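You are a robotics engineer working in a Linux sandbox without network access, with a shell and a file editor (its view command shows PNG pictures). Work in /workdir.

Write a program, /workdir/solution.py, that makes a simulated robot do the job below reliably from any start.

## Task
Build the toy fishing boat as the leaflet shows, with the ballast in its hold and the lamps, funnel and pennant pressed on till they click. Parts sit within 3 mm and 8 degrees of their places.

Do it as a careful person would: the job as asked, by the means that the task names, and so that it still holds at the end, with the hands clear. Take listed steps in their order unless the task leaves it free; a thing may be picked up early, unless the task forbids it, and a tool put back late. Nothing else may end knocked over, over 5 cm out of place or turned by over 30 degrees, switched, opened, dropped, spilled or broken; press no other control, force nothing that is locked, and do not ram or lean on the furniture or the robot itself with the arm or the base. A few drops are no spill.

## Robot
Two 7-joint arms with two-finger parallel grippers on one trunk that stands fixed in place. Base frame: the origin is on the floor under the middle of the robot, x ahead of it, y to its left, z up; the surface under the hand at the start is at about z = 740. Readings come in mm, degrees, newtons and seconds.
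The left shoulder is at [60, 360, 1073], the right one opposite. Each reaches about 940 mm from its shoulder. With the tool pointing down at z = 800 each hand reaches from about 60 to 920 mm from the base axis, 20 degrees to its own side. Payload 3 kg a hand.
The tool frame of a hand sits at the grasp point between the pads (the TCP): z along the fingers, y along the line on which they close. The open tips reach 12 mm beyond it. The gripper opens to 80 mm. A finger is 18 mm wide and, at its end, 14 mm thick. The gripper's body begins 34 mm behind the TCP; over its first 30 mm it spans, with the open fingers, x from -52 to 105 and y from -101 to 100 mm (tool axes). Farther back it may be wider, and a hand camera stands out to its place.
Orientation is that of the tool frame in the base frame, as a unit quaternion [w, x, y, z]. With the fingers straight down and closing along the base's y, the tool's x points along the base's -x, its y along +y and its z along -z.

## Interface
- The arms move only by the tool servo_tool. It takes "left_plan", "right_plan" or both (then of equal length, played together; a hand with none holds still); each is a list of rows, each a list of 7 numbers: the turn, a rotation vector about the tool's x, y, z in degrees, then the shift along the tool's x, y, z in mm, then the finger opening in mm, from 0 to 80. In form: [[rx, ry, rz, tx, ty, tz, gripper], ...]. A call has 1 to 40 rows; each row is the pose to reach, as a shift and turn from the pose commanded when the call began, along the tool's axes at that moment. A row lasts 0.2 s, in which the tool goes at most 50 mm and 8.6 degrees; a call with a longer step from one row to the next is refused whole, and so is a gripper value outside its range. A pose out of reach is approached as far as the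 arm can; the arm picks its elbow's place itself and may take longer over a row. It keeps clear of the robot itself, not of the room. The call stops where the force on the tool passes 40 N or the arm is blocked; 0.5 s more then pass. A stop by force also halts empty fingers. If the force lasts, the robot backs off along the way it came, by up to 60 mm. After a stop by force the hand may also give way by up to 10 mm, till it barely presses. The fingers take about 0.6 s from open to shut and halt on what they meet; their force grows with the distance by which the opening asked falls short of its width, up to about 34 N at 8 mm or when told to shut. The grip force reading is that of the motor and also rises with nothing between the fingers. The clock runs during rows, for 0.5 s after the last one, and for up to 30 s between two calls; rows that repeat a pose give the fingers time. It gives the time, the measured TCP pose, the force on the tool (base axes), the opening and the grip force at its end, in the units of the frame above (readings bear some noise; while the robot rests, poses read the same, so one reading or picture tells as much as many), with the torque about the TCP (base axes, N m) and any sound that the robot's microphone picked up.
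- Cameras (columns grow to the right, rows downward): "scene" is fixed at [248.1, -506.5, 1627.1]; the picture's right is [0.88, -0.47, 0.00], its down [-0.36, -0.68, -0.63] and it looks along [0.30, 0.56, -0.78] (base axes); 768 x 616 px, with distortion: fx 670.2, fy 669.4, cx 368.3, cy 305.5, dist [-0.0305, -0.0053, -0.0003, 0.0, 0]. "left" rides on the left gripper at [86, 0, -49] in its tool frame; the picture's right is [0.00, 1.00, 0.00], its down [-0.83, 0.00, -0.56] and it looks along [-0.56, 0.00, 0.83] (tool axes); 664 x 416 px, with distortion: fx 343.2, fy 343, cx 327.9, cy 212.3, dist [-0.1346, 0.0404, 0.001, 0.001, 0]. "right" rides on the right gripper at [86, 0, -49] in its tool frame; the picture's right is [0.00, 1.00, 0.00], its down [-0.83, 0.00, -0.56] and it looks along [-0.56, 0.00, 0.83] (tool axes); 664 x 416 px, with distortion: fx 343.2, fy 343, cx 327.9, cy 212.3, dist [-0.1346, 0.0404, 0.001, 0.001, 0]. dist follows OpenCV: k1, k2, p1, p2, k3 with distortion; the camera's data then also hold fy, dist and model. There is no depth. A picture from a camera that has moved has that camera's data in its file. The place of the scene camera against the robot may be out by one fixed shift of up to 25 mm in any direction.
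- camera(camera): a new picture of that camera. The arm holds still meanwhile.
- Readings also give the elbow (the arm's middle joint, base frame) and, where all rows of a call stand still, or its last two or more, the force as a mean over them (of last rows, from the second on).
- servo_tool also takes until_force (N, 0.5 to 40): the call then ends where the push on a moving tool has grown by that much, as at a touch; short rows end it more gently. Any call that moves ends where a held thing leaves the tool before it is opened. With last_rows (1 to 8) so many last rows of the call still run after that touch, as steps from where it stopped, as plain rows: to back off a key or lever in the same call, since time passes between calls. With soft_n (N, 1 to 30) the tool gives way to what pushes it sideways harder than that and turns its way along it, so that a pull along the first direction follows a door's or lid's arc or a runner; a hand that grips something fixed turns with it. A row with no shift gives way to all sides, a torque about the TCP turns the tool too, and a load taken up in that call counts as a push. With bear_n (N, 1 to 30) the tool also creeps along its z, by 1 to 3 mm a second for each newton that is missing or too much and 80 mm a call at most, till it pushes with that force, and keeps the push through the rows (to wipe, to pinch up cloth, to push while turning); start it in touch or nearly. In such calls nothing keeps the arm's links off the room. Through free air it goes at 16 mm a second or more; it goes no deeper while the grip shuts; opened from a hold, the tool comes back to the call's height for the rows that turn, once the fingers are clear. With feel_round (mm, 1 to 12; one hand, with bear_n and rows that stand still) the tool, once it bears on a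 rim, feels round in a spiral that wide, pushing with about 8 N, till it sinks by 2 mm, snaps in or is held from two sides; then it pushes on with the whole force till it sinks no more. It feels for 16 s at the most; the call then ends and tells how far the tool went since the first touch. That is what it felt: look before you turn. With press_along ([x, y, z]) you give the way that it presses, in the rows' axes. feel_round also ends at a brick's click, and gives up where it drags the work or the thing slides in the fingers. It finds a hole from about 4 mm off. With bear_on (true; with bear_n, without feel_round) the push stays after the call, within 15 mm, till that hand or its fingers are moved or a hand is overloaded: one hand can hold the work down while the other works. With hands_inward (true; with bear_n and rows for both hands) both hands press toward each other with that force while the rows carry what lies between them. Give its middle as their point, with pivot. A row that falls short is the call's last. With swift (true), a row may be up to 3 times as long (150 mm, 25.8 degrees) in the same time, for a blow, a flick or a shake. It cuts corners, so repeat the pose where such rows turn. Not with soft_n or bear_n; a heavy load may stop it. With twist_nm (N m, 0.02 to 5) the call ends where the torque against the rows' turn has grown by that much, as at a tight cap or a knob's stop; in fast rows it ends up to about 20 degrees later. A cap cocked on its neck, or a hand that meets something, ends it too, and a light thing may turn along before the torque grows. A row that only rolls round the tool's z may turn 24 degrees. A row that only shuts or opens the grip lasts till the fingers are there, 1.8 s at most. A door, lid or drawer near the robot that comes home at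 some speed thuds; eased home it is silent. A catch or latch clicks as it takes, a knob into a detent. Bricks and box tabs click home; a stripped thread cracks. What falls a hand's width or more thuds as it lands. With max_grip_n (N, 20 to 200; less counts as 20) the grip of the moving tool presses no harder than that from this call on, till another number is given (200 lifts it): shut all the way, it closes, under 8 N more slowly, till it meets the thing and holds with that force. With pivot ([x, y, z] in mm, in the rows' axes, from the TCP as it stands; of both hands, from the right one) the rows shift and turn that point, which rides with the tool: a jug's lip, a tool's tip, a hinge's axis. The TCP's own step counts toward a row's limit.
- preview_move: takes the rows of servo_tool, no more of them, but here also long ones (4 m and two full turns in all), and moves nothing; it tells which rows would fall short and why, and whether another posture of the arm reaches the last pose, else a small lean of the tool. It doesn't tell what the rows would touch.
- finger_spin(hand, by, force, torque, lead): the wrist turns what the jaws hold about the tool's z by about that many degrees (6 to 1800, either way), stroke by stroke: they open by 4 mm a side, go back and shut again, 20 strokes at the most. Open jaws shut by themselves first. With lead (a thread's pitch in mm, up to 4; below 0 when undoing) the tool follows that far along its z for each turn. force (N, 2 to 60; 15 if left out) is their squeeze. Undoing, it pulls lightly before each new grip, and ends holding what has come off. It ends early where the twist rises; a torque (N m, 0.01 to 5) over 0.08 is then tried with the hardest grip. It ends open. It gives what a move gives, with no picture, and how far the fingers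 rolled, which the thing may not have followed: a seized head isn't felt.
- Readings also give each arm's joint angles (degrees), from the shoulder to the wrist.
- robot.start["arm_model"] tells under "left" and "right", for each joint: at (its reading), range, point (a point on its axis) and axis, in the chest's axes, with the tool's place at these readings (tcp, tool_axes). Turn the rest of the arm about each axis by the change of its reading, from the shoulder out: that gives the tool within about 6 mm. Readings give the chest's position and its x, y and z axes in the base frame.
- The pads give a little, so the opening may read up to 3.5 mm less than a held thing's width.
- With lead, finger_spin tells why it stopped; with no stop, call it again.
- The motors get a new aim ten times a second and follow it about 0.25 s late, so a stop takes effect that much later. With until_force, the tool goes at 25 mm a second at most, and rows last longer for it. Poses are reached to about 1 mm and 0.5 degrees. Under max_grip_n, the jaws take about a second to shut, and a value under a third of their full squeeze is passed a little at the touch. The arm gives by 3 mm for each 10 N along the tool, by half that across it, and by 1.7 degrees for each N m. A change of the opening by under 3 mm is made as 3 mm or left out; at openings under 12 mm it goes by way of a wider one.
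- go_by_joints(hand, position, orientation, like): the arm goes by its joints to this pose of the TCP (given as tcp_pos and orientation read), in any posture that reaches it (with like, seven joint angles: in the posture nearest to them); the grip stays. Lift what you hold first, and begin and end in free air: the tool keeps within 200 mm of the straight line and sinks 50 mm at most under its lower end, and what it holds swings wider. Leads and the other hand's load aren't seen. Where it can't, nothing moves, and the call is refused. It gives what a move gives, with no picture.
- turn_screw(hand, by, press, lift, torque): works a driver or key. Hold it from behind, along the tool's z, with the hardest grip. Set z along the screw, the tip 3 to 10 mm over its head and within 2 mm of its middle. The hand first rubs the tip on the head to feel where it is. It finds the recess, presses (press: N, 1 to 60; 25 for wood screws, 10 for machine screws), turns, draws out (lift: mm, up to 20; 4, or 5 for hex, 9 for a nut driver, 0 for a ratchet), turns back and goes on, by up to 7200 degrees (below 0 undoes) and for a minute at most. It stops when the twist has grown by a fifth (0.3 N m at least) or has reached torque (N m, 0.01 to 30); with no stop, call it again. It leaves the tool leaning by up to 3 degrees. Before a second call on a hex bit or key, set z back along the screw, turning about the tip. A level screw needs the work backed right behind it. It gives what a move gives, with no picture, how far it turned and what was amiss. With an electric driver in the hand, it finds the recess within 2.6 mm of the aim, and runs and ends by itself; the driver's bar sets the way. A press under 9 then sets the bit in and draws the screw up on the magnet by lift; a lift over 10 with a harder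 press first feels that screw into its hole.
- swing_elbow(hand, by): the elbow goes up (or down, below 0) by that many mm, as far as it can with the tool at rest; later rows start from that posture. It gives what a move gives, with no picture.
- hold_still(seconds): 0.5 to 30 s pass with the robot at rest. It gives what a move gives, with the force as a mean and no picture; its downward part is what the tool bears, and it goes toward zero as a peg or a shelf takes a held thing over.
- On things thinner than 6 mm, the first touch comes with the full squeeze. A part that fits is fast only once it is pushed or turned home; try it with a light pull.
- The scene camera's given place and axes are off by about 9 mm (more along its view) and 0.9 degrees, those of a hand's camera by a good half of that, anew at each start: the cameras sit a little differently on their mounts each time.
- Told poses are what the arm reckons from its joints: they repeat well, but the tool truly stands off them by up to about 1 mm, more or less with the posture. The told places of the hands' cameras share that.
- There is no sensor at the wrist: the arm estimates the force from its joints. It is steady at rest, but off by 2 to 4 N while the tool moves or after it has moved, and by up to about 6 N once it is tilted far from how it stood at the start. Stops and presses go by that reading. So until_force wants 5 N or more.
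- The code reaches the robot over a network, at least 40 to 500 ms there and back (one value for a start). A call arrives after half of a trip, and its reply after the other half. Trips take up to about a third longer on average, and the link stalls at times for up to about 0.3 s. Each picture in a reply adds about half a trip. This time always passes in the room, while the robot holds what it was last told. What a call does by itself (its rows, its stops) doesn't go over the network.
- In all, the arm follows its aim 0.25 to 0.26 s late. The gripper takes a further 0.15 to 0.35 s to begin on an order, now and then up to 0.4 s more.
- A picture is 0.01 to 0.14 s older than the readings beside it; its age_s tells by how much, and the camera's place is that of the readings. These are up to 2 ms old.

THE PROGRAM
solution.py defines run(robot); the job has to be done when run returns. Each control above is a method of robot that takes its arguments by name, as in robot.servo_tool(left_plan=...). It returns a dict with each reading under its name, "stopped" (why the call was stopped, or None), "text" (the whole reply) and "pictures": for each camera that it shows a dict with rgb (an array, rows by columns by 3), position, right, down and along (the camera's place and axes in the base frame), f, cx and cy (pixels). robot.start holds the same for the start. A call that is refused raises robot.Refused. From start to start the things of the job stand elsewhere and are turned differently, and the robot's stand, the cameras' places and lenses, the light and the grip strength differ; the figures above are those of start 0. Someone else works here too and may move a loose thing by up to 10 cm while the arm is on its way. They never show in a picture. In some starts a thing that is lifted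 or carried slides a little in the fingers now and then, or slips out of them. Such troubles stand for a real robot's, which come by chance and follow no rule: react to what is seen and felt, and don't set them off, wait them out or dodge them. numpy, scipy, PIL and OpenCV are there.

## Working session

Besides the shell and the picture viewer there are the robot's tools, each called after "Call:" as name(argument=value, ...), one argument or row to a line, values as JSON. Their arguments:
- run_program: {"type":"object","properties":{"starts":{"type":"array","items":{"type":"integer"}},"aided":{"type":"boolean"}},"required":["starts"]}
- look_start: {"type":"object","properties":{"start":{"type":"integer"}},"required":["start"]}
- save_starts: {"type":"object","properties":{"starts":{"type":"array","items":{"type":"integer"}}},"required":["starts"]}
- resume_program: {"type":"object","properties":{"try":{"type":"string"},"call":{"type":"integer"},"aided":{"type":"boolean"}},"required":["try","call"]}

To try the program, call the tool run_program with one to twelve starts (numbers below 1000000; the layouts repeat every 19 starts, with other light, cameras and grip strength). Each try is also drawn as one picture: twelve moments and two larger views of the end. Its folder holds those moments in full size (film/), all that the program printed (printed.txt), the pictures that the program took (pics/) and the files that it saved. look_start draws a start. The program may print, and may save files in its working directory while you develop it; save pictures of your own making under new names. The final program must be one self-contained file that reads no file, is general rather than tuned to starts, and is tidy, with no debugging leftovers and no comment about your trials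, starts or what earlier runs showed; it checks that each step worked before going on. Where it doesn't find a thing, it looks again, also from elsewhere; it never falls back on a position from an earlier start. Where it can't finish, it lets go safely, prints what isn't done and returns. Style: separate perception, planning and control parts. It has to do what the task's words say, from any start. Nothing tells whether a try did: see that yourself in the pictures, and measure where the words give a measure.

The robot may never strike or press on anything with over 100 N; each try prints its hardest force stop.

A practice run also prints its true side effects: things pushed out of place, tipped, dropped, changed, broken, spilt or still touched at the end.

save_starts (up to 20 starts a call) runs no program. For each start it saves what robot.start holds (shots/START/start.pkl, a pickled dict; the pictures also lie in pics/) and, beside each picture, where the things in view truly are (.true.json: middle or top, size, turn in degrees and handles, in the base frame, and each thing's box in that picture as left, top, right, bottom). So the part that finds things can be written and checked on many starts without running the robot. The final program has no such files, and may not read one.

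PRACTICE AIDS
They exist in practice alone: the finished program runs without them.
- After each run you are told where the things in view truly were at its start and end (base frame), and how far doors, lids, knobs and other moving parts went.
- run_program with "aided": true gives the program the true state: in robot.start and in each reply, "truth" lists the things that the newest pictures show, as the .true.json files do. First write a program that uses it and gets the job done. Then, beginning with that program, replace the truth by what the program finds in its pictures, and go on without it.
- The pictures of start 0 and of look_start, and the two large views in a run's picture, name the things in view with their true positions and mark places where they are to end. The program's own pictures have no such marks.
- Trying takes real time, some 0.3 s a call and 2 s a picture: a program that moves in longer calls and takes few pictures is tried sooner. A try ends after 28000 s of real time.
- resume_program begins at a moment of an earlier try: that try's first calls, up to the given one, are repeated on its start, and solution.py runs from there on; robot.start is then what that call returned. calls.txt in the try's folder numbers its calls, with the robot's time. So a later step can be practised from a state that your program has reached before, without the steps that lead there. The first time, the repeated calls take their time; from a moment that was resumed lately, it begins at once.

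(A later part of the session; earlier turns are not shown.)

```bash
cd /workdir && cat src/3_perception.py
```

```text
# ======================================================================================
# Perception
# ======================================================================================

HULL, STAND, BLOCK, LEAFLET, PAGE = hull_shape(), stand_shape(), block_shape(), leaflet_shape(), page_shape()
COLOUR_RANGES = np.array(list(PALETTE.values()), np.float32)
NEIGHBOURS = np.array([(x, y, 0) for x, y in product((0, -1, 1), repeat=2)], float)
SURE = 0.5      # the least merit of a sighting that is believed
CAMERA_MOUNT = pose((85.9, 0, -48.8), rot('y', -34.22) @ rot('z', 90))


def finger_shape(opening):
    """Both fingers in the tool's frame; their edges are those of the pads that the hand's camera sees best."""
    fingers = Shape(1.5)
    for side in (-1, 1):
        def section(inner, outer, z):
            return rectangle(18, outer - inner, z, (0, side * (opening + inner + outer) / 2))
        for rings in ([section(1.4, 16, -9), section(1.4, 14, 10)], [section(14, 42, -40), section(1.4, 16, -9)]):
            fingers.solids += Shape(50.0).add(rings, 'black', edges=False).solids
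        inner, outer = side * opening / 2, side * (opening / 2 + 9.3)
        fingers.outline(np.array([(9, inner, 9.6), (9, outer, 9.6), (9, outer, -5.6), (9, inner, -5.6)]), (1, 0, 0))
    fingers.edges = fingers.edges[abs(fingers.edges[:, 1]) > opening / 2 + 1.5]
    return fingers


@dataclass(eq=False)
class Camera:
    """What is learnt about a hand camera: how far it sits off its told place, and its colour cast."""
    error: np.ndarray = field(default_factory=lambda: np.zeros(6))
    cast: np.ndarray = None


class View:
    """A hand camera's picture, with the means to look up points of the room in it."""

    def __init__(self, picture, camera, opening):
        u, _, vt = np.linalg.svd(np.array([picture['right'], picture['down'], picture['along']]).T)
        self.camera, self.told = camera, pose(picture['position'], u @ vt)
        self.tool = self.told @ inv(CAMERA_MOUNT)
        self.rgb = np.asarray(picture['rgb'], np.uint8)
        self.size = np.array(self.rgb.shape[1::-1])
        self.focus = np.array([picture['f'], picture.get('fy', picture['f'])])
        self.centre = np.array([picture['cx'], picture['cy']])
        self.lens = picture.get('dist', (0, 0, 0, 0, 0))
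        self.hand = finger_shape(opening)
        self.fingers = moved_solids(self.tool, self.hand.solids)
        self.light = cv2.GaussianBlur(255 * (self.rgb.astype(np.float32) / 255) ** 2.2, (0, 0), 0.6)
        self.tones = self._against_table()

    def _against_table(self):
        """Each pixel's hue, saturation and brightness, measured against the table around it."""
        red, green, blue = np.log(cv2.GaussianBlur(self.rgb.astype(np.float32), (0, 0), 0.8) + 16).transpose(2, 0, 1)
        tones = np.dstack([red - green, blue - green, (red + green + blue) / 3])
        coarse = cv2.resize(tones, None, fx=0.125, fy=0.125, interpolation=cv2.INTER_AREA)
        clear_rows = int(0.72 * len(coarse))
        if self.camera.cast is None:
            casts = coarse[:clear_rows, :, :2].reshape(-1, 2)
            self.camera.cast = casts[cKDTree(casts).query_ball_point(casts, 0.015, return_length=True).argmax()]
        grey = norm(coarse[..., :2] - self.camera.cast, axis=2) < 0.03
        grey[clear_rows:] = False
        usual = np.r_[self.camera.cast, np.median(coarse[grey, 2] if grey.any() else coarse[..., 2])]
        grey = (grey & (abs(coarse[..., 2] - usual[2]) < 0.3)).astype(np.float32)[..., None]
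        local = cv2.GaussianBlur((coarse - usual) * grey, (0, 0), 7) / (cv2.GaussianBlur(grey, (0, 0), 7)[..., None] + 0.05)
        tones -= cv2.resize((local + usual).astype(np.float32), tuple(self.size))
        return np.dstack([np.degrees(np.arctan2(tones[..., 1], tones[..., 0])), np.hypot(tones[..., 0], tones[..., 1]),
                          tones[..., 2]]).astype(np.float16)

    def match(self, pixels, colours):
        """How well the pixels fit the colours (indices into the palette), from 0 to 1."""
        column, row = np.moveaxis(np.clip(np.rint(pixels), 0, self.size - 1).astype(int), -1, 0)
        hue, saturation, brightness = np.moveaxis(self.tones[row, column].astype(np.float32), -1, 0)
        (hue_low, hue_high), (low, high), (dark, bright) = np.moveaxis(COLOUR_RANGES[colours], (-2, -1), (0, 1))
        hue_margin = np.where(hue_high - hue_low < 360, (hue_high - hue_low) / 2 - abs(wrap(hue - (hue_low + hue_high) / 2)), 99)
        margins = (hue_margin / 10, (saturation - low) / (0.6 * abs(low)), (high - saturation) / (0.6 * high),
                   (brightness - dark) / 0.2, (bright - brightness) / 0.2)
        return np.clip(0.5 + np.min(margins, 0), 0, 1)

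    @property
    def frame(self):
        return self.told @ twist(self.camera.error)

    @property
    def eye(self):
        return self.frame[:3, 3]

    def project(self, local):
        """The pixels of points in the camera's frame, and which of them are in the picture."""
        depth = np.maximum(local[..., 2], 1)
        x, y = local[..., 0] / depth, local[..., 1] / depth
        r2 = np.minimum(x * x + y * y, 4)
        k1, k2, p1, p2, k3 = self.lens
        scale = 1 + r2 * (k1 + r2 * (k2 + r2 * k3))
        bent = np.stack([x * scale + 2 * p1 * x * y + p2 * (r2 + 2 * x * x),
                         y * scale + p1 * (r2 + 2 * y * y) + 2 * p2 * x * y], -1)
        pixels = bent * self.focus + self.centre
        return pixels, (depth > 20) & (r2 < 2.3) & (pixels > 4).all(-1) & (pixels < self.size - 5).all(-1)

    def pixels(self, points, blockers=None):
        """The pixels of points in the room, and which of them show."""
        pixels, shown = self.project(apply(inv(self.frame), points))
        if blockers is not None:
            shown[shown] = ~hidden(self.fingers + blockers, self.eye, points[shown], -1.0)
        return pixels, shown

    def nearest_edges(self, pixels, normals, reach, wooden):
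        """How far along each normal the likeliest edge lies, in pixels, and how distinct it is."""
        steps = np.arange(-reach - 1, reach + 1.01, 0.5)
        lines = pixels[:, None] + normals[:, None] * steps[:, None]
        beside = (normals[:, ::-1] * [1, -1])[:, None]
        profile = sum(cv2.remap(self.light, (lines + k * beside).astype(np.float32), None, cv2.INTER_CUBIC,
                                borderMode=cv2.BORDER_REPLICATE) for k in (-1, 0, 1)) / 3
        red, blue = profile[wooden, :, :1], profile[wooden, :, 2:]
        profile[wooden] = np.maximum(red - blue, 0.15 * red)
        slope = norm(profile[:, 2:] - profile[:, :-2], axis=2)
        contrast = slope / (2.2 * ((abs(profile[:, 1:-1]).max(2) + 3) / 255) ** 0.545)
        distinct = np.where(contrast > 5, contrast / (contrast + 15), 0)[:, 1:-1]
        peaks = (slope[:, 1:-1] >= slope[:, :-2]) & (slope[:, 1:-1] > slope[:, 2:])
        merit = peaks * distinct * np.exp(-(steps[2:-2] / reach) ** 2)
        rows, best = np.arange(len(pixels)), merit.argmax(1)
        a, b, c = (slope[rows, best + k] for k in range(3))
        fraction = np.clip(0.5 * (a - c) / np.minimum(a - 2 * b + c, -1e-6), -0.5, 0.5)
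        return steps[best + 2] + fraction / 2, (peaks * distinct)[rows, best]


def edge_evidence(view, frame, shape, placed, blockers, reach):
    """For the shape's edges that show: points, pixels per mm of shift, pixels to go, weights."""
    edges, _ = shape.visible_edges(apply(inv(placed), frame[:3, 3]))
    points = apply(placed, edges[:, :3])
    local = apply(inv(frame), points)
    pixels, shown = view.project(local)
    shown[shown] = ~hidden(blockers, frame[:3, 3], points[shown], -1.0)
    if not shown.any():
        return np.zeros((0, 3)), np.zeros((0, 3)), np.zeros(0), np.zeros(0)
    edges, points, local, pixels = edges[shown], points[shown], local[shown], pixels[shown]
    slopes = np.stack([(view.project(local + 0.01 * axis)[0] - pixels) / 0.01 for axis in frame[:3, :3]], -1)
    along = np.einsum('nij,nj->ni', slopes, edges[:, 3:6] @ placed[:3, :3].T)
    normals = unit(along)[:, ::-1] * [1, -1]
    offsets, weights = view.nearest_edges(pixels, normals, reach, edges[:, 13] > 0)
    seen_length = np.minimum(norm(along, axis=1) / 2, 1)
    return points, np.einsum('ni,nij->nj', normals, slopes), offsets, weights * seen_length


def leverage(points, slopes, frame):
    """How a shift and turn in the frame's axes moves the points across their edges."""
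    return np.c_[slopes @ frame[:3, :3], np.radians(np.cross(points - frame[:3, 3], slopes) @ frame[:3, :3])]


def fit(shape, start, views, spread, blockers, pivot=None, reaches=(5, 3, 2, 1.5), calibrate=False):
    """Moves the shape till its edges lie on those of the pictures.

    spread tells how far it may shift and turn in the pivot's axes. With calibrate, the cameras' errors are
    fitted too, by the shape and by the fingers. Gives the pose and the share of its edges that were found.
    """
    if not views:
        return start, 0.0
    pivot = pose(start[:3, 3]) if pivot is None else pivot
    cameras = list(dict.fromkeys(view.camera for view in views)) if calibrate else []
    spreads = np.array([spread] + [(5, 5, 5, 0.6, 0.6, 0.6)] * len(cameras)
                       + [(0.3, 0.3, 0.3, 0.04, 0.04, 0.04) if len(views) > 2 else (0.05,) * 3 + (0.01,) * 3] * len(views))
    state = np.array([np.zeros(6)] + [camera.error for camera in cameras] + [np.zeros(6)] * len(views))
    stiffness, first_view, found = 1 / spreads.ravel() ** 2, 1 + len(cameras), 0.0
    for reach in reaches:
        placed = pivot @ twist(state[0]) @ inv(pivot) @ start
        rows, gaps, weights, allowed = [], [], [], []
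        for i, view in enumerate(views):
            frame = view.frame @ twist(state[first_view + i])
            points, slopes, gap, weight = edge_evidence(view, frame, shape, placed, view.fingers + blockers, reach)
            row = np.zeros((len(points),) + state.shape)
            row[:, 0] = leverage(points, slopes, pose(state[0, :3] @ pivot[:3, :3].T) @ pivot)
            row[:, first_view + i] = -leverage(points, slopes, frame)
            if calibrate:
                row[:, 1 + cameras.index(view.camera)] = row[:, first_view + i]
            rows.append(row.reshape(len(points), state.size)), gaps.append(gap), weights.append(weight)
            allowed.append(np.maximum(0.8, 0.4 * norm(slopes, axis=1)))
            if calibrate and reach < 10:
                points, slopes, gap, weight = edge_evidence(view, view.frame, view.hand, view.tool, [], 2 * reach)
                row = np.zeros((len(points),) + state.shape)
                row[:, 1 + cameras.index(view.camera)] = -leverage(points, slopes, view.frame)
                rows.append(row.reshape(len(points), state.size) / 2), gaps.append(gap / 2), weights.append(weight)
                allowed.append(np.ones(len(points)))
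        rows, gaps, weights, allowed = map(np.concatenate, (rows, gaps, weights, allowed))
        if len(gaps) < 8:
            return placed, 0.0
        step = np.zeros(state.size)
        for softness in (0.6, 0.4, 0.3, 0.25, 0.25):
            trust = weights / (1 + ((gaps - rows @ step) / (softness * reach)) ** 2) ** 2
            step = np.linalg.solve(rows.T @ (rows * trust[:, None]) + np.diag(stiffness),
                                   rows.T @ (trust * gaps) - stiffness * state.ravel())
        state += step.reshape(state.shape)
        for camera, error in zip(cameras, state[1:]):
            camera.error = error.copy()
        found = np.mean((abs(gaps - rows @ step) < allowed) & (weights > 0))
    return pivot @ twist(state[0]) @ inv(pivot) @ start, found


def spread_out(start, middle, shifts, yaws):
    """The pose turned by every yaw about an upright through its own point, and moved by every shift."""
    middle = apply(start, middle)
    poses = np.array([[pose(middle, rot('z', yaw)) @ pose(-middle) @ start] * len(shifts) for yaw in yaws])
    poses[..., :3, 3] += shifts
    return poses


def colour_gain(shape, poses, views, most=160):
    """For each pose, how much of the shape's image has the right colours, less what has not."""
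    skin = shape.skin[::1 + len(shape.skin) // most]
    colours = skin[:, 6].astype(int)
    axes = np.swapaxes(poses[..., :3, :3], -1, -2)
    points, normals = skin[:, :3] @ axes + poses[..., None, :3, 3], skin[:, 3:6] @ axes
    gain = 0
    for view in views:
        pixels, shown = view.pixels(points)
        facing = np.maximum((unit(view.eye - points) * normals).sum(-1), 0)
        gain = gain + shown * facing * (view.match(pixels, colours) - 0.35)
    return gain @ np.bincount(colours)[colours] ** -0.5


def climb(shape, start, middle, views, reach, swing):
    """The pose near the start where the colours fit best, sought in ever smaller shifts and yaws."""
    for scale in (1, 1, 0.5, 0.5, 0.25, 0.12):
        near = spread_out(start, middle, NEIGHBOURS * reach * scale, np.unique([0, -swing * scale, swing * scale]))
        start = near.reshape(-1, 4, 4)[colour_gain(shape, near, views).argmax()]
    return start


def likeness(shape, placed, views, blockers, colour=None):
    """How well the shape's image has its colours and its surroundings lack this colour, from 0 to 1; and its area."""
    inside, outside, area = [np.zeros((0, 2))], [np.zeros(0)], 0.0
    for view in views:
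        eye = apply(inv(placed), view.eye)
        skin, facing = shape.visible_skin(eye)
        pixels, shown = view.pixels(apply(placed, skin[:, :3]), blockers)
        lit = 0.4 + 0.6 * np.maximum(skin[:, 3:6] @ placed[2, :3], 0)
        inside.append(np.c_[view.match(pixels, skin[:, 6].astype(int)), facing * lit][shown])
        area += facing.sum() / len(views)
        if colour and shape is not HULL:
            edges, bounding = shape.visible_edges(eye)
            rim = edges[bounding]
            side = unit(np.cross(rim[:, 3:6], eye - rim[:, :3]))
            beside = rim[:, :3] + 3.5 * side * np.sign((side * (rim[:, 6:9] + rim[:, 9:12])).sum(1))[:, None]
            beside = beside[~hidden(shape.solids, eye, 2 * beside - eye)]
            pixels, shown = view.pixels(apply(placed, beside), blockers)
            outside.append(view.match(pixels[shown], COLOURS.index(colour)))
    inside, outside = np.concatenate(inside), np.concatenate(outside)
    return inside[:, 0] @ inside[:, 1] / (inside[:, 1].sum() + 2) * (1 - outside.sum() / (len(outside) + 2)), area


def views_of(point, views, blockers, most=3):
    """The nearest views that show a point."""
    seeing = [view for view in views if view.pixels(np.array([point]), blockers)[1][0]]
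    return sorted(seeing, key=lambda view: norm(view.eye - point))[:most]


def colour_map(colour, views, area, floor, height, cell, blockers):
    """A level grid of points over the area, and how well each has the colour where no known thing is seen."""
    x, y = np.meshgrid(np.arange(*area[0], cell), np.arange(*area[1], cell), indexing='ij')
    points = np.stack([x, y, np.full(x.shape, height)], -1)
< truncated lines 258-270 >
..., borderType=cv2.BORDER_REPLICATE) for k in (0.3, 0.9))
    merit, spots = inner - outer, []
    while len(spots) < most and merit.max() > 0.03:
        spots.append((points.reshape(-1, 3)[merit.argmax()], merit.max()))
        merit[norm(points - spots[-1][0], axis=2) < size] = 0
    return spots


@dataclass
class Sighting:
    pose: np.ndarray
    edges: float = 0.0      # the share of its edges that were found
    colours: float = 0.0    # how well its colours fit
    area: float = 0.0       # how much of the pictures it accounts for

    @property
    def merit(self):
        return np.sqrt(self.edges * self.colours)

    @property
    def weight(self):
        return self.merit * self.area ** 0.4


def best_of(sightings):
    return max(sightings, key=lambda sighting: sighting.weight, default=Sighting(np.eye(4)))


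def settle(shape, guess, views, blockers, colour=None, reach=5.0, lean=0.25):
    """Fits a thing that keeps its height and lean but for so much, from up to reach pixels off, and judges the result."""
    placed, found = fit(shape, guess, views, (reach, reach, lean, lean, lean, 15), blockers,
                        pose(apply(guess, shape.middle)), np.geomspace(reach, 1.5, 2 + int(np.sqrt(reach) + 0.5)))
    return Sighting(placed, found, *likeness(shape, placed, views, blockers, colour))


def search(shape, colour, rests, turns, views, area, blockers):
    """The best sighting of a shape in an area. Each rest is a pose that it may have there, but for place and yaw."""
    patch, guesses, found = shape.skin[shape.skin[:, 6] == COLOURS.index(colour)], [], []
    for rest in rests:
        middle = np.average(patch[:, :3], 0, np.maximum(patch[:, 3:6] @ rest[2, :3], 0.05))
        size = np.sqrt(np.prod(np.ptp(apply(rest, patch[:, :3]), axis=0)[:2]))
        alike = turns if abs(rest[2, 2]) > 0.99 else 1
        yaws = np.arange(0, 360 / alike, 15) if alike else np.zeros(1)
        floor, height = apply(rest, shape.corners)[:, 2].min(), apply(rest, middle)[2]
        for spot, merit in likely_spots(*colour_map(colour, views, area, floor, height, max(3, size / 12), blockers), size):
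            near = views_of(spot, views, blockers)
            if near:
                poses = spread_out(pose(spot - apply(rest, middle)) @ rest, middle, NEIGHBOURS * 0.2 * size, yaws)
                gains = colour_gain(shape, poses, near) / (len(near) + 0.5)
                guesses.append((merit * gains.max(), poses.reshape(-1, 4, 4)[gains.argmax()], spot, middle, size, alike, near))
    for rank, (_, start, spot, middle, size, alike, near) in enumerate(sorted(guesses, key=lambda guess: -guess[0])):
        best = best_of(found)
        if (best.merit > 0.76 or rank >= 3 + len(rests)) and norm(apply(best.pose, middle) - spot) > size:
            continue
        climbed = climb(shape, start, middle, near, 0.12 * size, 8 * bool(alike))
        here = [settle(shape, climbed, near, blockers, colour, 4 + size / 10)]
        if 0.15 < here[0].merit < 0.65:
            here.append(settle(shape, pose(spot - apply(climbed, middle)) @ climbed, near, blockers, colour, 8 + size / 5))
        if alike in (1, 2):
            other_way = spread_out(best_of(here).pose, shape.middle, NEIGHBOURS[:1], [180 / alike])[0, 0]
            here.append(settle(shape, other_way, near, blockers, colour, 4 + size / 10))
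        found += here
    return best_of(found)


def unlevel(part, level, views, blockers):
    """The best sighting of a part that leans on something, from a level guess at its pose."""
    middle, found = apply(level, part.shape.middle), []
    near = views_of(middle, views, blockers, 4)
    for lean in np.r_[np.zeros((1, 3)), circle(18, 0, corners=6)]:
        placed = pose(middle + 0.2 * norm(lean) * UP, turn(lean)) @ pose(-middle) @ level
        for _ in range(2):
            placed, edges = fit(part.shape, placed, near, (6, 6, 6, 15, 15, 15), blockers,
                                pose(apply(placed, part.shape.middle)), (10, 6, 4, 2.5, 1.5))
        sunk = TABLE_Z - apply(placed, part.shape.corners)[:, 2].min()
        if sunk < 6:
            found.append(Sighting(raised(placed, max(sunk, 0)), 0.8 * edges,
                                  *likeness(part.shape, placed, near, blockers, part.colour)))
    return best_of(found)


def find_leaflet(views):
    shifts = [(x, y, 0) for x, y in product(range(660, 1040, 20), range(-400, 450, 40))]
    poses = spread_out(pose(TABLE_Z * UP), np.zeros(3), shifts, range(-20, 21, 5))
    gains = colour_gain(PAGE, poses, views)
    starts = [climb(PAGE, poses[i, gains[i].argmax()], np.zeros(3), views, 12, 2) for i in np.argsort(-gains.max(1))[:3]]
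    return settle(PAGE, best_of(settle(PAGE, start, views, [], reach=16) for start in starts).pose, views, [], reach=12)


def find_clutter(views, blockers):
    """Points that fill the space over whatever is neither table nor a known thing."""
    x, y = np.meshgrid(np.arange(480, 1200, 8.0), np.arange(-900, 900, 8.0), indexing='ij')
    ground = np.stack([x, y, np.full(x.shape, TABLE_Z)], -1)
    seen, bare = np.zeros(x.shape), np.zeros(x.shape)
    for view in views:
        pixels, shown = view.pixels(ground, blockers)
        seen, bare = seen + shown, np.maximum(bare, shown * view.match(pixels, COLOURS.index('table')))
    taken = cv2.morphologyEx(np.uint8((seen > 0) & (bare < 0.3)), cv2.MORPH_OPEN, np.ones((6, 6)))
    rim = ground[(taken > cv2.erode(taken, np.ones((3, 3))))]
    return (rim[:, None] + np.arange(0, 260, 16)[:, None] * UP).reshape(-1, 3)


def find_in_hand(part, hold, view):
    """The part's pose in the tool's frame, sought from where it was gripped and from where it may have slid."""
    def attempt(spread, slide=0, swing=0):
        start = pose(-slide * UP) @ view.tool @ pose(axes=rot('y', swing)) @ hold
        placed, found = fit(part.shape, start, [view], spread, [], view.tool, (10, 6, 4, 2.5, 1.5))
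        return Sighting(inv(view.tool) @ placed, found, *likeness(part.shape, placed, [view], []))

    firm = attempt((1, 0.3, 0.12, 0.1, 0.1, 1))
    if firm.edges > 0.88:
        return firm
    slid = best_of(attempt((3, 0.3, 1.5, 0.1, 6, 1), slide, swing) for slide, swing in product((0, 3, 6, 9), (0, -8, 8)))
    return slid if slid.merit > firm.merit and slid.edges > firm.edges + 0.1 else firm


def around(point, reach):
    return (point[0] - reach, point[0] + reach), (point[1] - reach, point[1] + reach)


class Scene:
    """What is known of the things in the room."""
    AREA = ((270, 1020), (-640, 700))

    def __init__(self):
        self.fixed = {}     # the hull, the leaflet and the mast's block: their poses by their shapes
        self.loose = {}     # the poses of loose parts
        self.fitted = {}    # the poses of fitted parts, on the hull
        self.clutter = np.zeros((0, 3))

    @property
    def hull(self):
        return self.fixed[HULL]

    def things(self, without=None):
        things = list(self.fixed.items()) + ([(STAND, self.hull)] if HULL in self.fixed else [])
        things += [(part.shape, placed) for part, placed in self.loose.items()]
        things += [(part.shape, self.hull @ placed) for part, placed in self.fitted.items()]
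        return [(shape, placed) for shape, placed in things if shape is not without]

    def blockers(self, without=None):
        return [solid for shape, placed in self.things(without) for solid in moved_solids(placed, shape.solids)]

    def obstacles(self, without=None):
        """Points on everything that stands about, each with the room to be added to it."""
        clouds = [(apply(placed, shape.cloud), 10 * (shape is LEAFLET)) for shape, placed in self.things(without)]
        return np.vstack([np.c_[cloud, np.full(len(cloud), room)] for cloud, room in clouds + [(self.clutter, 8)]])

    def seat(self, part):
        if part.on_mast:
            return self.hull @ self.fitted[self.mast] @ pose(part.seat)
        return self.hull @ pose(part.seat)

    @property
    def mast(self):
        return next(part for part in self.fitted if part.name == 'mast')

    def find_hull(self, views):
        hull = search(HULL, 'wood', [pose((TABLE_Z + DECK_HEIGHT) * UP)], 1, views, self.AREA, [])
        leaflet = find_leaflet(views)
        self.fixed.update({shape: found.pose for shape, found in ((HULL, hull), (LEAFLET, leaflet)) if found.merit > 0.3})
        return HULL in self.fixed

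    def calibrate(self, views):
        """Learns how the cameras sit on their mounts from many views of the hull."""
        self.fixed[HULL], found = fit(HULL, self.hull, views, (8, 8, 0.7, 0.1, 0.1, 3), [],
                                      reaches=(16, 10, 6, 4, 3, 2, 1.5, 1.5), calibrate=True)
        return found > 0.5

    def take_stock(self, parts, views):
        """Finds the parts, the larger ones first so that they aren't taken for smaller ones."""
        self.find_block(views, self.AREA)
        for part in sorted(parts, key=lambda part: -len(part.shape.skin) * part.shape.spacing ** 2):
            self.note_loose(part, self.on_table(part, views, self.AREA))
        self.clutter = find_clutter(views, self.blockers())

    def find_block(self, views, area):
        block = search(BLOCK, 'wood', [pose(TABLE_Z * UP)], 4, views, area, self.blockers(BLOCK))
        if block.merit > SURE:
            self.fixed[BLOCK] = block.pose

    def on_table(self, part, views, area):
        """The best sighting of a part in an area of the table."""
        rests = [raised(rest, TABLE_Z) for rest in part.rests]
        if part.name == 'mast':
            self.find_block(views, area)
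            rests[0] = raised(rests[0], BLOCK_FLOOR)
        return search(part.shape, part.colour, rests, part.turns, views, area, self.blockers(part.shape))

    def note_loose(self, part, sighting, least=SURE):
        if sighting.merit > least:
            self.loose[part] = sighting.pose
        return sighting.merit > least

    def find_fallen(self, part, views, area):
        """Searches an area for a part that may lie on the stand or the boat, too, and may lean."""
        blockers, found = self.blockers(part.shape), [self.on_table(part, views, area)]
        if found[0].edges < 0.8 or found[0].colours < 0.6:
            tops = {self.hull[2, 3] - 45, self.hull[2, 3]}
            tops |= {self.hull[2, 3] + apply(placed, other.shape.corners)[:, 2].max()
                     for other, placed in self.fitted.items() if other.name in ('deck house', 'roof')}
            found += [search(part.shape, part.colour, [raised(rest, top) for rest in part.rests], part.turns, views, area, blockers)
                      for top in tops]
            found += [unlevel(part, level.pose, views, blockers) for level in found if level.merit > 0.1]
            others = cKDTree(self.obstacles(part.shape)[:, :3])
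            found[1:] = [one for one in found[1:] if others.query(apply(one.pose, part.shape.cloud))[0].min() < 7]
        return self.note_loose(part, best_of(found))

    def recognise(self, part, views):
        """Refines a loose part's pose, or finds it anew nearby; tells whether the newest view shows it."""
        blockers, known = self.blockers(part.shape), self.loose[part]
        flat = norm(twist_of(inv(known) @ part.settled(known))) < 2.5
        found = settle(part.shape, known, views, blockers, part.colour, 8, 0.25 if flat else 3)
        newest = settle(part.shape, found.pose, views[-1:], blockers, part.colour, 2)
        if newest.edges < 0.85:
            other = self.on_table(part, views[-1:], around(apply(known, part.shape.middle), 130))
            if other.weight > 1.07 * newest.weight and self.note_loose(part, other):
                del views[:-1]
                return True
        self.loose[part] = found.pose
        return newest.merit > SURE or newest.edges > 0.65

    def refresh(self, view, besides):
        """Follows up the other loose parts if they aren't where this view should show them."""
        for part, placed in list(self.loose.items()):
            middle, blockers = apply(placed, part.shape.middle), self.blockers(part.shape)
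            if part is not besides and view.pixels(apply(placed, part.shape.corners), blockers)[1].mean() > 0.7:
                if likeness(part.shape, placed, [view], blockers)[0] < 0.25:
                    self.note_loose(part, self.on_table(part, [view], around(middle, 150)), 0.62)

    def track_boat(self, views):
        """Refines the hull's pose by its own edges and those of the parts on it; tells whether the views show it."""
        boat, others = Shape().join(HULL, np.eye(4)), []
        for part, placed in self.fitted.items():
            if part.name in ('net drum', 'mast') or part.on_mast:
                others += moved_solids(self.hull @ placed, part.shape.solids)
            else:
                boat.join(part.shape, placed)
        level = pose(np.r_[self.hull[:2, 3], TABLE_Z + DECK_HEIGHT], rot('z', heading(self.hull[:3, 0])))
        for shift, reaches in ((1, (6, 4, 2.5, 1.5)), (6, (24, 16, 10, 6, 4, 2.5, 1.5))):
            hull, found = fit(boat, level, views, (shift, shift, 0.2, 0.03, 0.03, 0.3 * shift), others, reaches=reaches)
            if found > 0.4:
                self.fixed[HULL] = hull
                return True
        return False

    def track_mast(self, views):
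        """Refines how the mast leans and is turned in its hole; tells whether the views show it."""
        mast, rig = self.mast, Shape().join(self.mast.shape, np.eye(4))
        riders = [part for part in self.fitted if part.on_mast]
        for part in riders:
            rig.join(part.shape, pose(part.seat))
        solids = [solid for part, placed in self.fitted.items() if part is not mast and not part.on_mast
                  for solid in moved_solids(self.hull @ placed, part.shape.solids)]
        spin = 10 if any(part.turns for part in riders) else 0.01
        placed, found = fit(rig, self.hull @ pose(mast.seat), views, (0.3, 0.3, 0.1, 2, 2, spin),
                            solids + moved_solids(self.hull, HULL.solids), reaches=(16, 10, 6, 4, 2.5, 1.5))
        if found > 0.4:
            self.fitted[mast] = inv(self.hull) @ placed
            self.fitted.update({part: self.fitted[mast] @ pose(part.seat) for part in riders})
        return found > 0.4

    def confirm(self, part, goal, views):
        """Notes a part as fitted if the views show it on its seat, turned about as the goal is."""
        seen, edges = fit(part.shape, goal, views, (2, 2, 1, 2, 2, 4), self.blockers(part.shape), reaches=(8, 5, 3, 2, 1.5))
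        off = twist_of(inv(goal) @ seen)
        if edges > 0.4 and norm(off[:3]) < 3.5 and norm(off[3:5]) < 8:
            self.note_fitted(part, goal @ pose(axes=rot('z', off[5])))
        return part in self.fitted

    def note_fitted(self, part, goal):
        self.fitted[part] = inv(self.hull) @ (goal if part.turns else self.seat(part))
        self.loose.pop(part, None)
```

```bash
cd /workdir && cat src/1_geometry.py src/2_kit.py
```

```text
"""Builds the toy fishing boat from its leaflet with two arms and their hand cameras.

The file has five parts: geometry, the kit's shapes, perception, planning and control.
Lengths are in mm, angles in degrees, forces in N; a pose is a 4 x 4 matrix.
"""
from contextlib import suppress
from dataclasses import dataclass, field, replace
from functools import cached_property
from heapq import heappop, heappush
from itertools import count, islice, product

import cv2
import numpy as np
from numpy.linalg import inv, norm
from scipy.spatial import cKDTree
from scipy.spatial.transform import Rotation

# ======================================================================================
# Geometry
# ======================================================================================

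UP = np.array([0.0, 0.0, 1.0])
DOWN = np.diag([-1.0, 1.0, -1.0])


def rot(axis, angle):
    """The rotation by an angle about 'x', 'y' or 'z'."""
    i, j = {'x': (1, 2), 'y': (2, 0), 'z': (0, 1)}[axis]
    c, s = np.cos(np.radians(angle)), np.sin(np.radians(angle))
    matrix = np.eye(3)
    matrix[i, i], matrix[i, j], matrix[j, i], matrix[j, j] = c, -s, s, c
    return matrix


def turn(vector):
    return Rotation.from_rotvec(vector, degrees=True).as_matrix()


def turn_of(matrix):
    return Rotation.from_matrix(matrix[..., :3, :3]).as_rotvec(degrees=True)


def pose(place=(0, 0, 0), axes=None):
    matrix = np.eye(4)
    matrix[:3, 3] = place
    if axes is not None:
        matrix[:3, :3] = axes
    return matrix


def twist(vector):
    """The pose made of a shift and a rotation vector."""
    return pose(vector[:3], turn(vector[3:]))


def twist_of(matrix):
    return np.r_[matrix[:3, 3], turn_of(matrix)]


def raised(frame, height):
    return pose(height * UP) @ frame


def apply(frame, points):
    return np.asarray(points, float) @ frame[:3, :3].T + frame[:3, 3]


def unit(vectors):
    return vectors / np.maximum(norm(vectors, axis=-1, keepdims=True), 1e-9)


def heading(vector):
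    return np.degrees(np.arctan2(vector[1], vector[0]))


def angle_between(a, b):
    return np.degrees(np.arccos(np.clip(unit(a) @ unit(b), -1, 1)))


def wrap(angle):
    return (angle + 180) % 360 - 180


def aim(yaw, tilt=0.0, roll=0.0):
    """Tool axes: fingers down, turned by yaw, the camera's side lifted by tilt."""
    return rot('z', yaw) @ rot('y', tilt) @ rot('x', roll) @ DOWN


def circle(radius, z, middle=(0, 0), corners=24, phase=0.0):
    a = (np.arange(corners) + phase) * 2 * np.pi / corners
    return np.c_[middle[0] + radius * np.cos(a), middle[1] + radius * np.sin(a), np.full(corners, z)]


def rectangle(length, width, z, middle=(0, 0)):
    return np.array([[middle[0] + i * length / 2, middle[1] + j * width / 2, z]
                     for i, j in ((1, -1), (1, 1), (-1, 1), (-1, -1))])


def box(length, width, bottom, top, middle=(0, 0)):
    return [rectangle(length, width, z, middle) for z in (bottom, top)]


def lathe(profile, middle=(0, 0), corners=24, phase=0.0):
    return [circle(radius, z, middle, corners, phase) for radius, z in profile]


def hidden(solids, eye, points, skin=0.1):
    """Which points lie behind one of the convex solids (rows of planes), seen from the eye."""
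    result = np.zeros(len(points), bool)
    for planes in solids:
        start = planes[:, :3] @ eye - planes[:, 3] + skin
        end = points @ planes[:, :3].T - planes[:, 3] + skin
        near = np.flatnonzero(~((start > 0) & (end > 0)).any(1) & ~result)
        end = end[near]
        cut = start / np.where(start == end, 1e-9, start - end)
        enters = np.where((start > 0) & (end <= 0), cut, 0).max(1, initial=0)
        leaves = np.where((start <= 0) & (end > 0), cut, 1).min(1, initial=1)
        result[near] = enters < leaves
    return result


def moved_solids(frame, solids):
    result = []
    for planes in solids:
        normals = planes[:, :3] @ frame[:3, :3].T
        result.append(np.c_[normals, planes[:, 3] + normals @ frame[:3, 3]])
    return result


class Shape:
    """A thing in its own frame: convex solids, edge samples and coloured surface samples."""

    def __init__(self, spacing=2.0, rounding=0.0):
        self.spacing, self.rounding = spacing, rounding
        self.solids, self.corners = [], np.zeros((0, 3))
        self.edges = np.zeros((0, 15))   # point, piece of edge, both normals, is sharp, is wood's rim, rounding
        self.skin = np.zeros((0, 7))     # point, normal, colour

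    def _edge(self, a, b, normal_a, normal_b, sharp, wooden=False):
        pieces = max(1, round(norm(b - a) / self.spacing))
        points = a + (b - a) * ((np.arange(pieces) + 0.5) / pieces)[:, None]
        rest = np.r_[(b - a) / pieces, normal_a, normal_b, sharp, wooden, self.rounding * (normal_a @ normal_b < 0.5)]
        return np.c_[points, np.tile(rest, (pieces, 1))]

    def _cover(self, faces):
        """Spreads samples evenly over faces, each given as (corners, normal, colour)."""
        fans = [(np.array([c[0], c[i], c[i + 1]]), np.r_[normal, COLOURS.index(colour)])
                for c, normal, colour in faces for i in range(1, len(c) - 1)]
        triangles, data = np.array([f[0] for f in fans]), np.array([f[1] for f in fans])
        sides = triangles[:, 1:] - triangles[:, :1]
        area = np.cumsum(norm(np.cross(sides[:, 0], sides[:, 1]), axis=1) / 2)
        k = np.arange(int(area[-1] / self.spacing ** 2)) + 0.5
        which = np.searchsorted(area, k * self.spacing ** 2)
        share = (k[:, None] * [0.7548776662, 0.5698402910]) % 1
        share = np.where(share.sum(1, keepdims=True) > 1, 1 - share, share)
        points = triangles[which, 0] + (sides[which] * share[:, :, None]).sum(1)
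        self.skin = np.r_[self.skin, np.c_[points, data[which]]]

    def add(self, rings, colours, frame=None, edges=True, convex=True, buried=()):
        """Adds the solid through a stack of rings, with one colour or one for each band."""
        rings = apply(np.eye(4) if frame is None else frame, rings)
        bands, sides = len(rings) - 1, rings.shape[1]
        colours = [colours] * bands if isinstance(colours, str) else colours
        ahead = np.roll(rings, -1, 1)
        normals = unit(np.cross(ahead[1:] - rings[:-1], rings[1:] - ahead[:-1]))
        up = unit(np.cross(rings[0], ahead[0]).sum(0))
        faces = [([rings[k, i], ahead[k, i], ahead[k + 1, i], rings[k + 1, i]], normals[k, i], colours[k])
                 for k in range(bands) for i in range(sides)]
        if convex:
            faces += [(rings[0], -up, colours[0]), (rings[-1], up, colours[-1])]
            planes = np.array([np.r_[normal, normal @ corners[0]] for corners, normal, _ in faces])
            self.solids.append(planes[np.unique(planes.round(3), axis=0, return_index=True)[1]])
        self._cover(faces)
        self.corners = np.r_[self.corners, rings.reshape(-1, 3)]
        found = [self.edges]
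        for k, i in product(range(bands + 1), range(sides)) if edges else ():
            below = normals[k - 1, i] if k or not convex else -up
            above = normals[k % bands, i] if k < bands or not convex else up
            painted = 0 < k < bands and colours[k - 1] != colours[k]
            if k not in buried:
                found.append(self._edge(rings[k, i], ahead[k, i], below, above, painted or below @ above < 0.5))
            if k < bands:
                left, right = normals[k, i - 1], normals[k, i]
                found.append(self._edge(rings[k, i], rings[k + 1, i], left, right, left @ right < 0.5))
        self.edges = np.vstack(found)
        return self

    def outline(self, ring, normal, wooden=False):
        normal = np.array(normal, float)
        self.edges = np.vstack([self.edges] + [self._edge(a, b, normal, normal, True, wooden)
                                               for a, b in zip(ring, np.roll(ring, -1, 0))])
        return self

    def hole(self, ring, normal=UP):
        """Cuts a convex opening into a flat face."""
        offsets = self.skin[:, None, :3] - ring
        sides = np.cross(np.roll(ring, -1, 0) - ring, offsets) @ normal
        inside = ((sides > 0).all(1) | (sides < 0).all(1)) & (abs(offsets[:, 0] @ normal) < 0.2)
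        self.skin = self.skin[~inside]
        return self.outline(ring, normal)

    def join(self, other, placed):
        """Takes over the solids and edges of another shape in this pose."""
        vectors = other.edges[:, 3:12].reshape(-1, 3, 3) @ placed[:3, :3].T
        edges = np.c_[apply(placed, other.edges[:, :3]), vectors.reshape(-1, 9), other.edges[:, 12:]]
        self.solids, self.edges = self.solids + moved_solids(placed, other.solids), np.r_[self.edges, edges]
        return self

    def visible_edges(self, eye):
        """The edge samples that show from the eye, and which of them bound the thing's image."""
        sight = unit(eye - self.edges[:, :3])
        a, b = (sight * self.edges[:, 6:9]).sum(1), (sight * self.edges[:, 9:12]).sum(1)
        index = np.flatnonzero(np.where(self.edges[:, 12] > 0, np.maximum(a, b) > 0.1, a * b < 0))
        index = index[~hidden(self.solids, eye, self.edges[index, :3])]
        edges, bounding = self.edges[index], (a * b < 0)[index]
        outward, sideways = edges[:, 6:9] + edges[:, 9:12], np.cross(edges[:, 3:6], sight[index])
        seen = np.where(bounding[:, None], sideways * (sideways * outward).sum(1, keepdims=True), outward)
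        edges[:, :3] += edges[:, 14:] * (unit(seen) - outward)
        return edges, bounding

    def visible_skin(self, eye, most=400):
        """Surface samples that face the eye, and how squarely they do."""
        skin = self.skin[::1 + len(self.skin) // (3 * most)]
        facing = (unit(eye - skin[:, :3]) * skin[:, 3:6]).sum(1)
        index = np.flatnonzero(facing > 0.15)
        index = index[~hidden(self.solids, eye, skin[index, :3])]
        return skin[index], facing[index]

    @cached_property
    def middle(self):
        return (self.corners.min(0) + self.corners.max(0)) / 2

    @cached_property
    def cloud(self):
        return np.r_[self.skin[:, :3], self.corners, self.edges[self.edges[:, 12] > 0, :3]]


# ======================================================================================
# The kit, as the leaflet shows it
# ======================================================================================

TABLE_Z = 740.0
DECK_HEIGHT, BLOCK_FLOOR = 57.0, 8.0

# The ranges of hue, saturation and brightness that each colour shows, measured against the table's grey.
PALETTE = {
    'table': ((-180, 180), (-1, 0.05), (-0.9, 0.3)),
    'white': ((-180, 180), (-1, 0.2), (0.28, 9)),
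    'black': ((-180, 180), (-1, 0.25), (-9, -0.5)),
    'steel': ((90, 155), (0.03, 0.14), (-1.5, 0.4)),
    'paper': ((-100, -20), (0.04, 0.24), (-0.9, 0.5)),
    'red': ((-24, 10), (0.3, 9), (-9, 9)),
    'orange': ((-52, -15), (0.3, 9), (-9, 9)),
    'yellow': ((-88, -66), (0.3, 9), (-9, 9)),
    'brass': ((-92, -56), (0.25, 9), (-9, 9)),
    'wood': ((-72, -42), (0.25, 1.0), (-0.7, 9)),
    'brown': ((-72, -36), (0.3, 9), (-9, -0.1)),
    'green': ((-162, -120), (0.25, 9), (-9, 9)),
    'teal': ((-190, -158), (0.15, 9), (-9, 9)),
    'blue': ((95, 150), (0.2, 9), (-9, 9)),
}
COLOURS = tuple(PALETTE)

# The hull's frame lies in the deck: x to the bow, y to port.
DECK_RIM = ((176.5, 0), (158.4, 14.6), (135.2, 27.8), (105.2, 39.8), (70.2, 48.8), (30.2, 53.9), (-19.8, 54.9),
            (-75.5, 53.6), (-129.4, 49.0), (-163.8, 42.6), (-174.9, 36.2))
HOLD_X, MAST_X, POST_X, PIN_X, FORK_X, BOLLARD_X, PEG_Y = 67.0, 124.0, 6.0, -42.0, -100.0, -150.0, 42.0
HOLD_DEPTH, MAST_DEPTH, MAST_SHOULDER, MAST_LENGTH = 28.0, 28.0, 96.0, 122.0


def hull_shape():
    rim = np.array(DECK_RIM + tuple((x, -y) for x, y in DECK_RIM[:0:-1]))
    rings = [np.c_[rim, np.full(len(rim), z)] for z in (-45, -22, -2, 0)]
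    hull = Shape(3.0).add(rings, ('black', 'blue', 'wood'), edges=False)
    body = hull.solids.pop()
    around_hold = ((1, 0, 0, HOLD_X - 26), (-1, 0, 0, -HOLD_X - 26), (0, 1, 0, -20), (0, -1, 0, -20))
    hull.solids += [np.r_[body, [plane]] for plane in around_hold]
    hull.outline(rings[-1], UP, wooden=True).hole(rectangle(52, 40, 0, (HOLD_X, 0)))
    hull.spacing = 1.5
    hull.hole(circle(6.5, 0, (MAST_X, 0)))
    hull.add(box(10, 10, 0, 56.5, (POST_X, 0)) + [rectangle(7, 7, 58.5, (POST_X, 0))], 'wood')
    for x, y, radius, bottom, top in ((POST_X, 0, 2.5, 58.5, 68), (PIN_X, 0, 3, 0, 42), (POST_X, PEG_Y, 2.5, 0, 8.5),
                                      (POST_X, -PEG_Y, 2.5, 0, 8.5), (BOLLARD_X, 0, 7.5, 0, 14.5)):
        hull.add(lathe(((radius, bottom), (radius, top - 1), (radius - 1, top)), (x, y), 16), 'wood')
    for y, dx in product((-26, 26), (-6.5, 6.5)):
        hull.add(box(5, 5, 0, 25.3, (FORK_X + dx, y)), 'white', edges=False)
    return hull


def stand_shape():
    stand = Shape(5.0).add(box(372, 150, -DECK_HEIGHT, -45), 'brown')
    for (x, y), side in product(((-147, 54), (116, 46)), (-1, 1)):
        stand.add(lathe(((6.5, -45), (6.5, -8)), (x, side * y), 8), 'wood')
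    return stand


def leaflet_shape():
    """The folded card, from the middle of its front foot, x away from the reader."""
    gable = np.array([(0, 0), (193, 0), (98, 265), (95, 265)], float)
    return Shape(9.0).add([np.c_[gable[:, 0], np.full(4, y), gable[:, 1]] for y in (210, -210)], 'paper')


def page_shape():
    """What the leaflet is told by: its lower front, with bare table before it and at its sides."""
    page, leaning = Shape(6.0), pose(axes=rot('y', -70.3))
    page.add(box(120, 420, -1, 0, (60, 0)), 'paper', leaning).add(box(30, 420, -1, 0, (-15, 0)), 'table', edges=False)
    for side in (-1, 1):
        page.add(box(120, 40, -1, 0, (60, 230 * side)), 'table', leaning, edges=False)
    page.solids, page.edges = [], page.edges[(page.edges[:, 2] < 110) & (page.edges[:, 12] > 0)]
    return page


def block_shape():
    return Shape().add(box(60, 60, 0, 28), 'wood').hole(circle(7, 28))


def ballast_shape():
    return Shape(rounding=1.2).add(box(50, 38, 0, 7.8), 'steel').add(box(24, 5.8, 7.8, 20), 'steel')


def hatch_shape():
    hatch = Shape(rounding=0.5).add(box(50, 38, 0, 7), 'green').add(box(58, 48, 7, 11), 'green')
    return hatch.add(lathe(((6, 11), (6, 22), (5, 23))), 'wood')


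def lamp_shape(colour):
    profile = ((6.3, 0), (7, 1), (7, 3.7), (7, 15.2), (5.5, 18.3), (2.7, 19.8))
    return Shape(1.0).add(lathe(profile), ('brass',) * 2 + (colour,) * 3).hole(circle(3, 0), -UP)


def lifebuoy_shape():
    buoy = Shape(1.5)
    a = np.radians(np.arange(17) * 22.5 - 90)
    buoy.add(lathe(np.c_[13 + 5 * np.cos(a), 5 + 5 * np.sin(a)]), 'orange', convex=False, buried=(16,))
    buoy.skin[heading(buoy.skin.T) % 90 > 54, 6] = COLOURS.index('white')
    for yaw in range(0, 360, 30):
        piece = Shape().add(lathe(((4.5, -3), (4.5, 3)), corners=8), 'orange',
                            pose(axes=rot('z', yaw)) @ pose((13, 0, 5), rot('x', 90)), edges=False)
        buoy.solids += piece.solids
    return buoy


def drum_shape():
    axle = pose((0, 0, 15), rot('x', 90))
    drum = Shape(1.5).add(lathe(((12.5, -18), (12.5, 18))), 'teal', axle)
    for a, b in ((-22, -18), (18, 22)):
        drum.add(lathe(((16.2, a), (16.2, b)), corners=8, phase=0.5), 'wood', axle)
    for a, b in ((-32, -22), (22, 32)):
        drum.add(lathe(((3, a), (3, b)), corners=16), 'brass', axle)
    return drum


def house_shape():
    house = Shape(rounding=1.3).add(box(90, 52, 0, 24), 'white')
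    for z, normal in ((24, UP), (0, -UP)):
        house.hole(rectangle(11.3, 11.3, z, (23, 0)), normal).hole(circle(3.75, z, (-25, 0)), normal)
    for x, side in product((-28.5, -9.5, 9.5, 28.5), (-1, 1)):
        wall = pose((x, 26 * side, 13.5), rot('x', -90 * side))
        house.hole(apply(wall, circle(5, 0)), wall[:3, 2])
    return house


def slab_shape(side, height, colour):
    slab = Shape(rounding=1.4).add(box(side, side, 0, height), colour)
    return slab.hole(rectangle(11.4, 11.4, height)).hole(rectangle(11.4, 11.4, 0), -UP)


def wheelhouse_shape():
    wheelhouse = slab_shape(42, 26, 'yellow')
    for yaw, along in product(range(0, 360, 90), (-12.5, 0, 12.5)):
        wall = pose(axes=rot('z', yaw)) @ pose((21, along, 17.2), rot('y', 90))
        wheelhouse.hole(apply(wall, rectangle(9.5, 9.5, 0)), wall[:3, 2])
    return wheelhouse


def funnel_shape():
    profile = ((12, 0), (12, 20.3), (12, 28.4), (12, 37), (11, 38))
    return Shape(1.5, 0.8).add(lathe(profile), ('black', 'white', 'black', 'black')).hole(circle(3.5, 0), -UP)


def mast_shape():
    mast = Shape(1.5).add(lathe(((5, 0), (6, 1), (6, MAST_SHOULDER))), 'brown')
    return mast.add(lathe(((3, MAST_SHOULDER), (3, MAST_LENGTH - 1), (2.2, MAST_LENGTH))), 'brown')


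def tub_shape():
    tub = Shape(1.2).add(lathe(((8, 0), (8, 5))), 'white', buried=(1,)).add(lathe(((12, 5), (11.8, 14))), 'white')
    return tub.hole(circle(3.45, 14)).hole(circle(3.45, 0), -UP)


def pennant_shape():
    pennant = Shape(1.0).add(lathe(((6.8, 0), (7.5, 1), (7.5, 12), (3.6, 15))), 'brass')
    pennant.add(lathe(((3.5, 15), (3.5, 34), (2.7, 35)), corners=16), 'brass').hole(circle(3.3, 0), -UP)
    flag = ((3.5, 16.1), (34.2, 24.7), (3.5, 33.0))
    return pennant.add([[(x, y, z) for x, z in flag] for y in (1.0, -1.0)], 'red')


@dataclass(eq=False)
class Grip:
    """Where the pads may take a part, in its frame."""
    point: tuple
    width: float
    across: tuple = None        # the line on which the fingers close, or
    around: tuple = (0, 0, 1)   # the axis of a round place, which they may close on from any side
    floor: float = 0.0          # how low the fingertips may go on the upright part


@dataclass(eq=False)
class Part:
    name: str
    shape: Shape
    colour: str                 # the colour to look for it by
    seat: tuple                 # its place on the hull, or on the mast
    lead: float                 # how far above the seat it begins to engage
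    turns: int                  # how many turns about its z look alike; 0 if it is round
    grips: tuple
    sides: tuple = ()           # its directions that may point up when it doesn't stand upright
    snaps: bool = False
    on_mast: bool = False
    rests: list = field(init=False)

    def __post_init__(self):
        self.rests = [np.eye(4)] + [self.lying(np.array(up, float)) for up in self.sides]

    def lying(self, up):
        """Its pose on a surface at z = 0, with this direction up."""
        axis = np.cross(up, UP) if abs(unit(up)[2]) < 0.999 else np.array([1.0, 0, 0])
        axes = turn(unit(axis) * angle_between(up, UP))
        return pose(-(self.shape.corners @ axes[2]).min() * UP, axes)

    def settled(self, placed):
        """How it comes to rest on the table when it is let go in this pose."""
        up = placed[2, :3]
        ups = [rest[2, :3] for rest in self.rests]
        if self.turns == 0:
            ups = [rot('z', heading(up) - heading(other)) @ other for other in ups]
        nearest = placed[:3, :3] @ max(ups, key=lambda other: other @ up)
        axes = turn(unit(np.cross(nearest, UP)) * angle_between(nearest, UP)) @ placed[:3, :3]
        return on_table(self, axes, apply(placed, self.shape.middle)[:2])


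def on_table(part, axes, spot):
    """The part's pose with these axes when it touches the table, its middle over the spot."""
    return pose(np.r_[spot - (axes @ part.shape.middle)[:2], TABLE_Z - (part.shape.corners @ axes[2]).min()], axes)


def kit():
    """The loose parts, in the leaflet's order."""
    x, y, z = (1, 0, 0), (0, 1, 0), (0, 0, 1)
    lamp_grips = (Grip((0, 0, 13.5), 14, floor=2), Grip((0, 0, 10), 20, z))

    def lamp(name, colour, seat):
        return Part(name, lamp_shape(colour), colour, seat, 9, 0, lamp_grips, (x,), snaps=True)

    return [
        Part('ballast', ballast_shape(), 'steel', (HOLD_X, 0, -HOLD_DEPTH), HOLD_DEPTH, 2,
             (Grip((0, 0, 17), 5.8, y, floor=8.5), Grip((0, 0, 4), 38, y), Grip((0, 0, 4), 50, x))),
        lamp('starboard lamp', 'green', (POST_X, -PEG_Y, 0)),
        lamp('port lamp', 'red', (POST_X, PEG_Y, 0)),
        Part('hatch cover', hatch_shape(), 'green', (HOLD_X, 0, -7), 7, 2,
             (Grip((0, 0, 19), 12, floor=11), Grip((0, 0, 9), 48, y), Grip((0, 0, 9), 58, x))),
        Part('net drum', drum_shape(), 'teal', (FORK_X, 0, 2), 11.5, 2,
             (Grip((0, 0, 15), 25, around=y), Grip((0, 0, 15), 64, y), Grip((0, 0, 25), 44, y, floor=18.5))),
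        Part('lifebuoy', lifebuoy_shape(), 'orange', (BOLLARD_X, 0, 0), 14.5, 4, (Grip((0, 0, 5), 36),)),
        Part('deck house', house_shape(), 'white', (POST_X - 23, 0, 0), 68, 1,
             tuple(Grip((along, 0, 21), 52, y) for along in (-6, -12, -18, 6, -30, 18, 30))),
        Part('funnel', funnel_shape(), 'white', (PIN_X, 0, 24), 18, 0,
             (Grip((0, 0, 24), 24), Grip((0, 0, 19), 38, z)), (x,), snaps=True),
        Part('wheelhouse', wheelhouse_shape(), 'yellow', (POST_X, 0, 24), 44, 4,
             (Grip((0, 0, 18), 42, x), Grip((0, 0, 18), 42, y))),
        Part('roof', slab_shape(50, 9, 'red'), 'red', (POST_X, 0, 50), 18, 4,
             (Grip((0, 0, 5), 50, x), Grip((0, 0, 5), 50, y))),
        lamp('roof lamp', 'white', (POST_X, 0, 59)),
        Part('mast', mast_shape(), 'brown', (MAST_X, 0, -MAST_DEPTH), MAST_DEPTH, 0, (Grip((0, 0, 93), 12),)),
        Part('lookout tub', tub_shape(), 'white', (0, 0, MAST_SHOULDER), MAST_LENGTH - MAST_SHOULDER, 0,
             (Grip((0, 0, 10), 24),), on_mast=True),
        Part('pennant', pennant_shape(), 'brass', (0, 0, MAST_SHOULDER + 14), MAST_LENGTH - MAST_SHOULDER - 14, 1,
             (Grip((0, 0, 6), 15), Grip((0, 0, 12), 15)),
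             ((-0.14, 0.978, -0.156), (-0.14, -0.978, -0.156)), snaps=True, on_mast=True),
    ]
```

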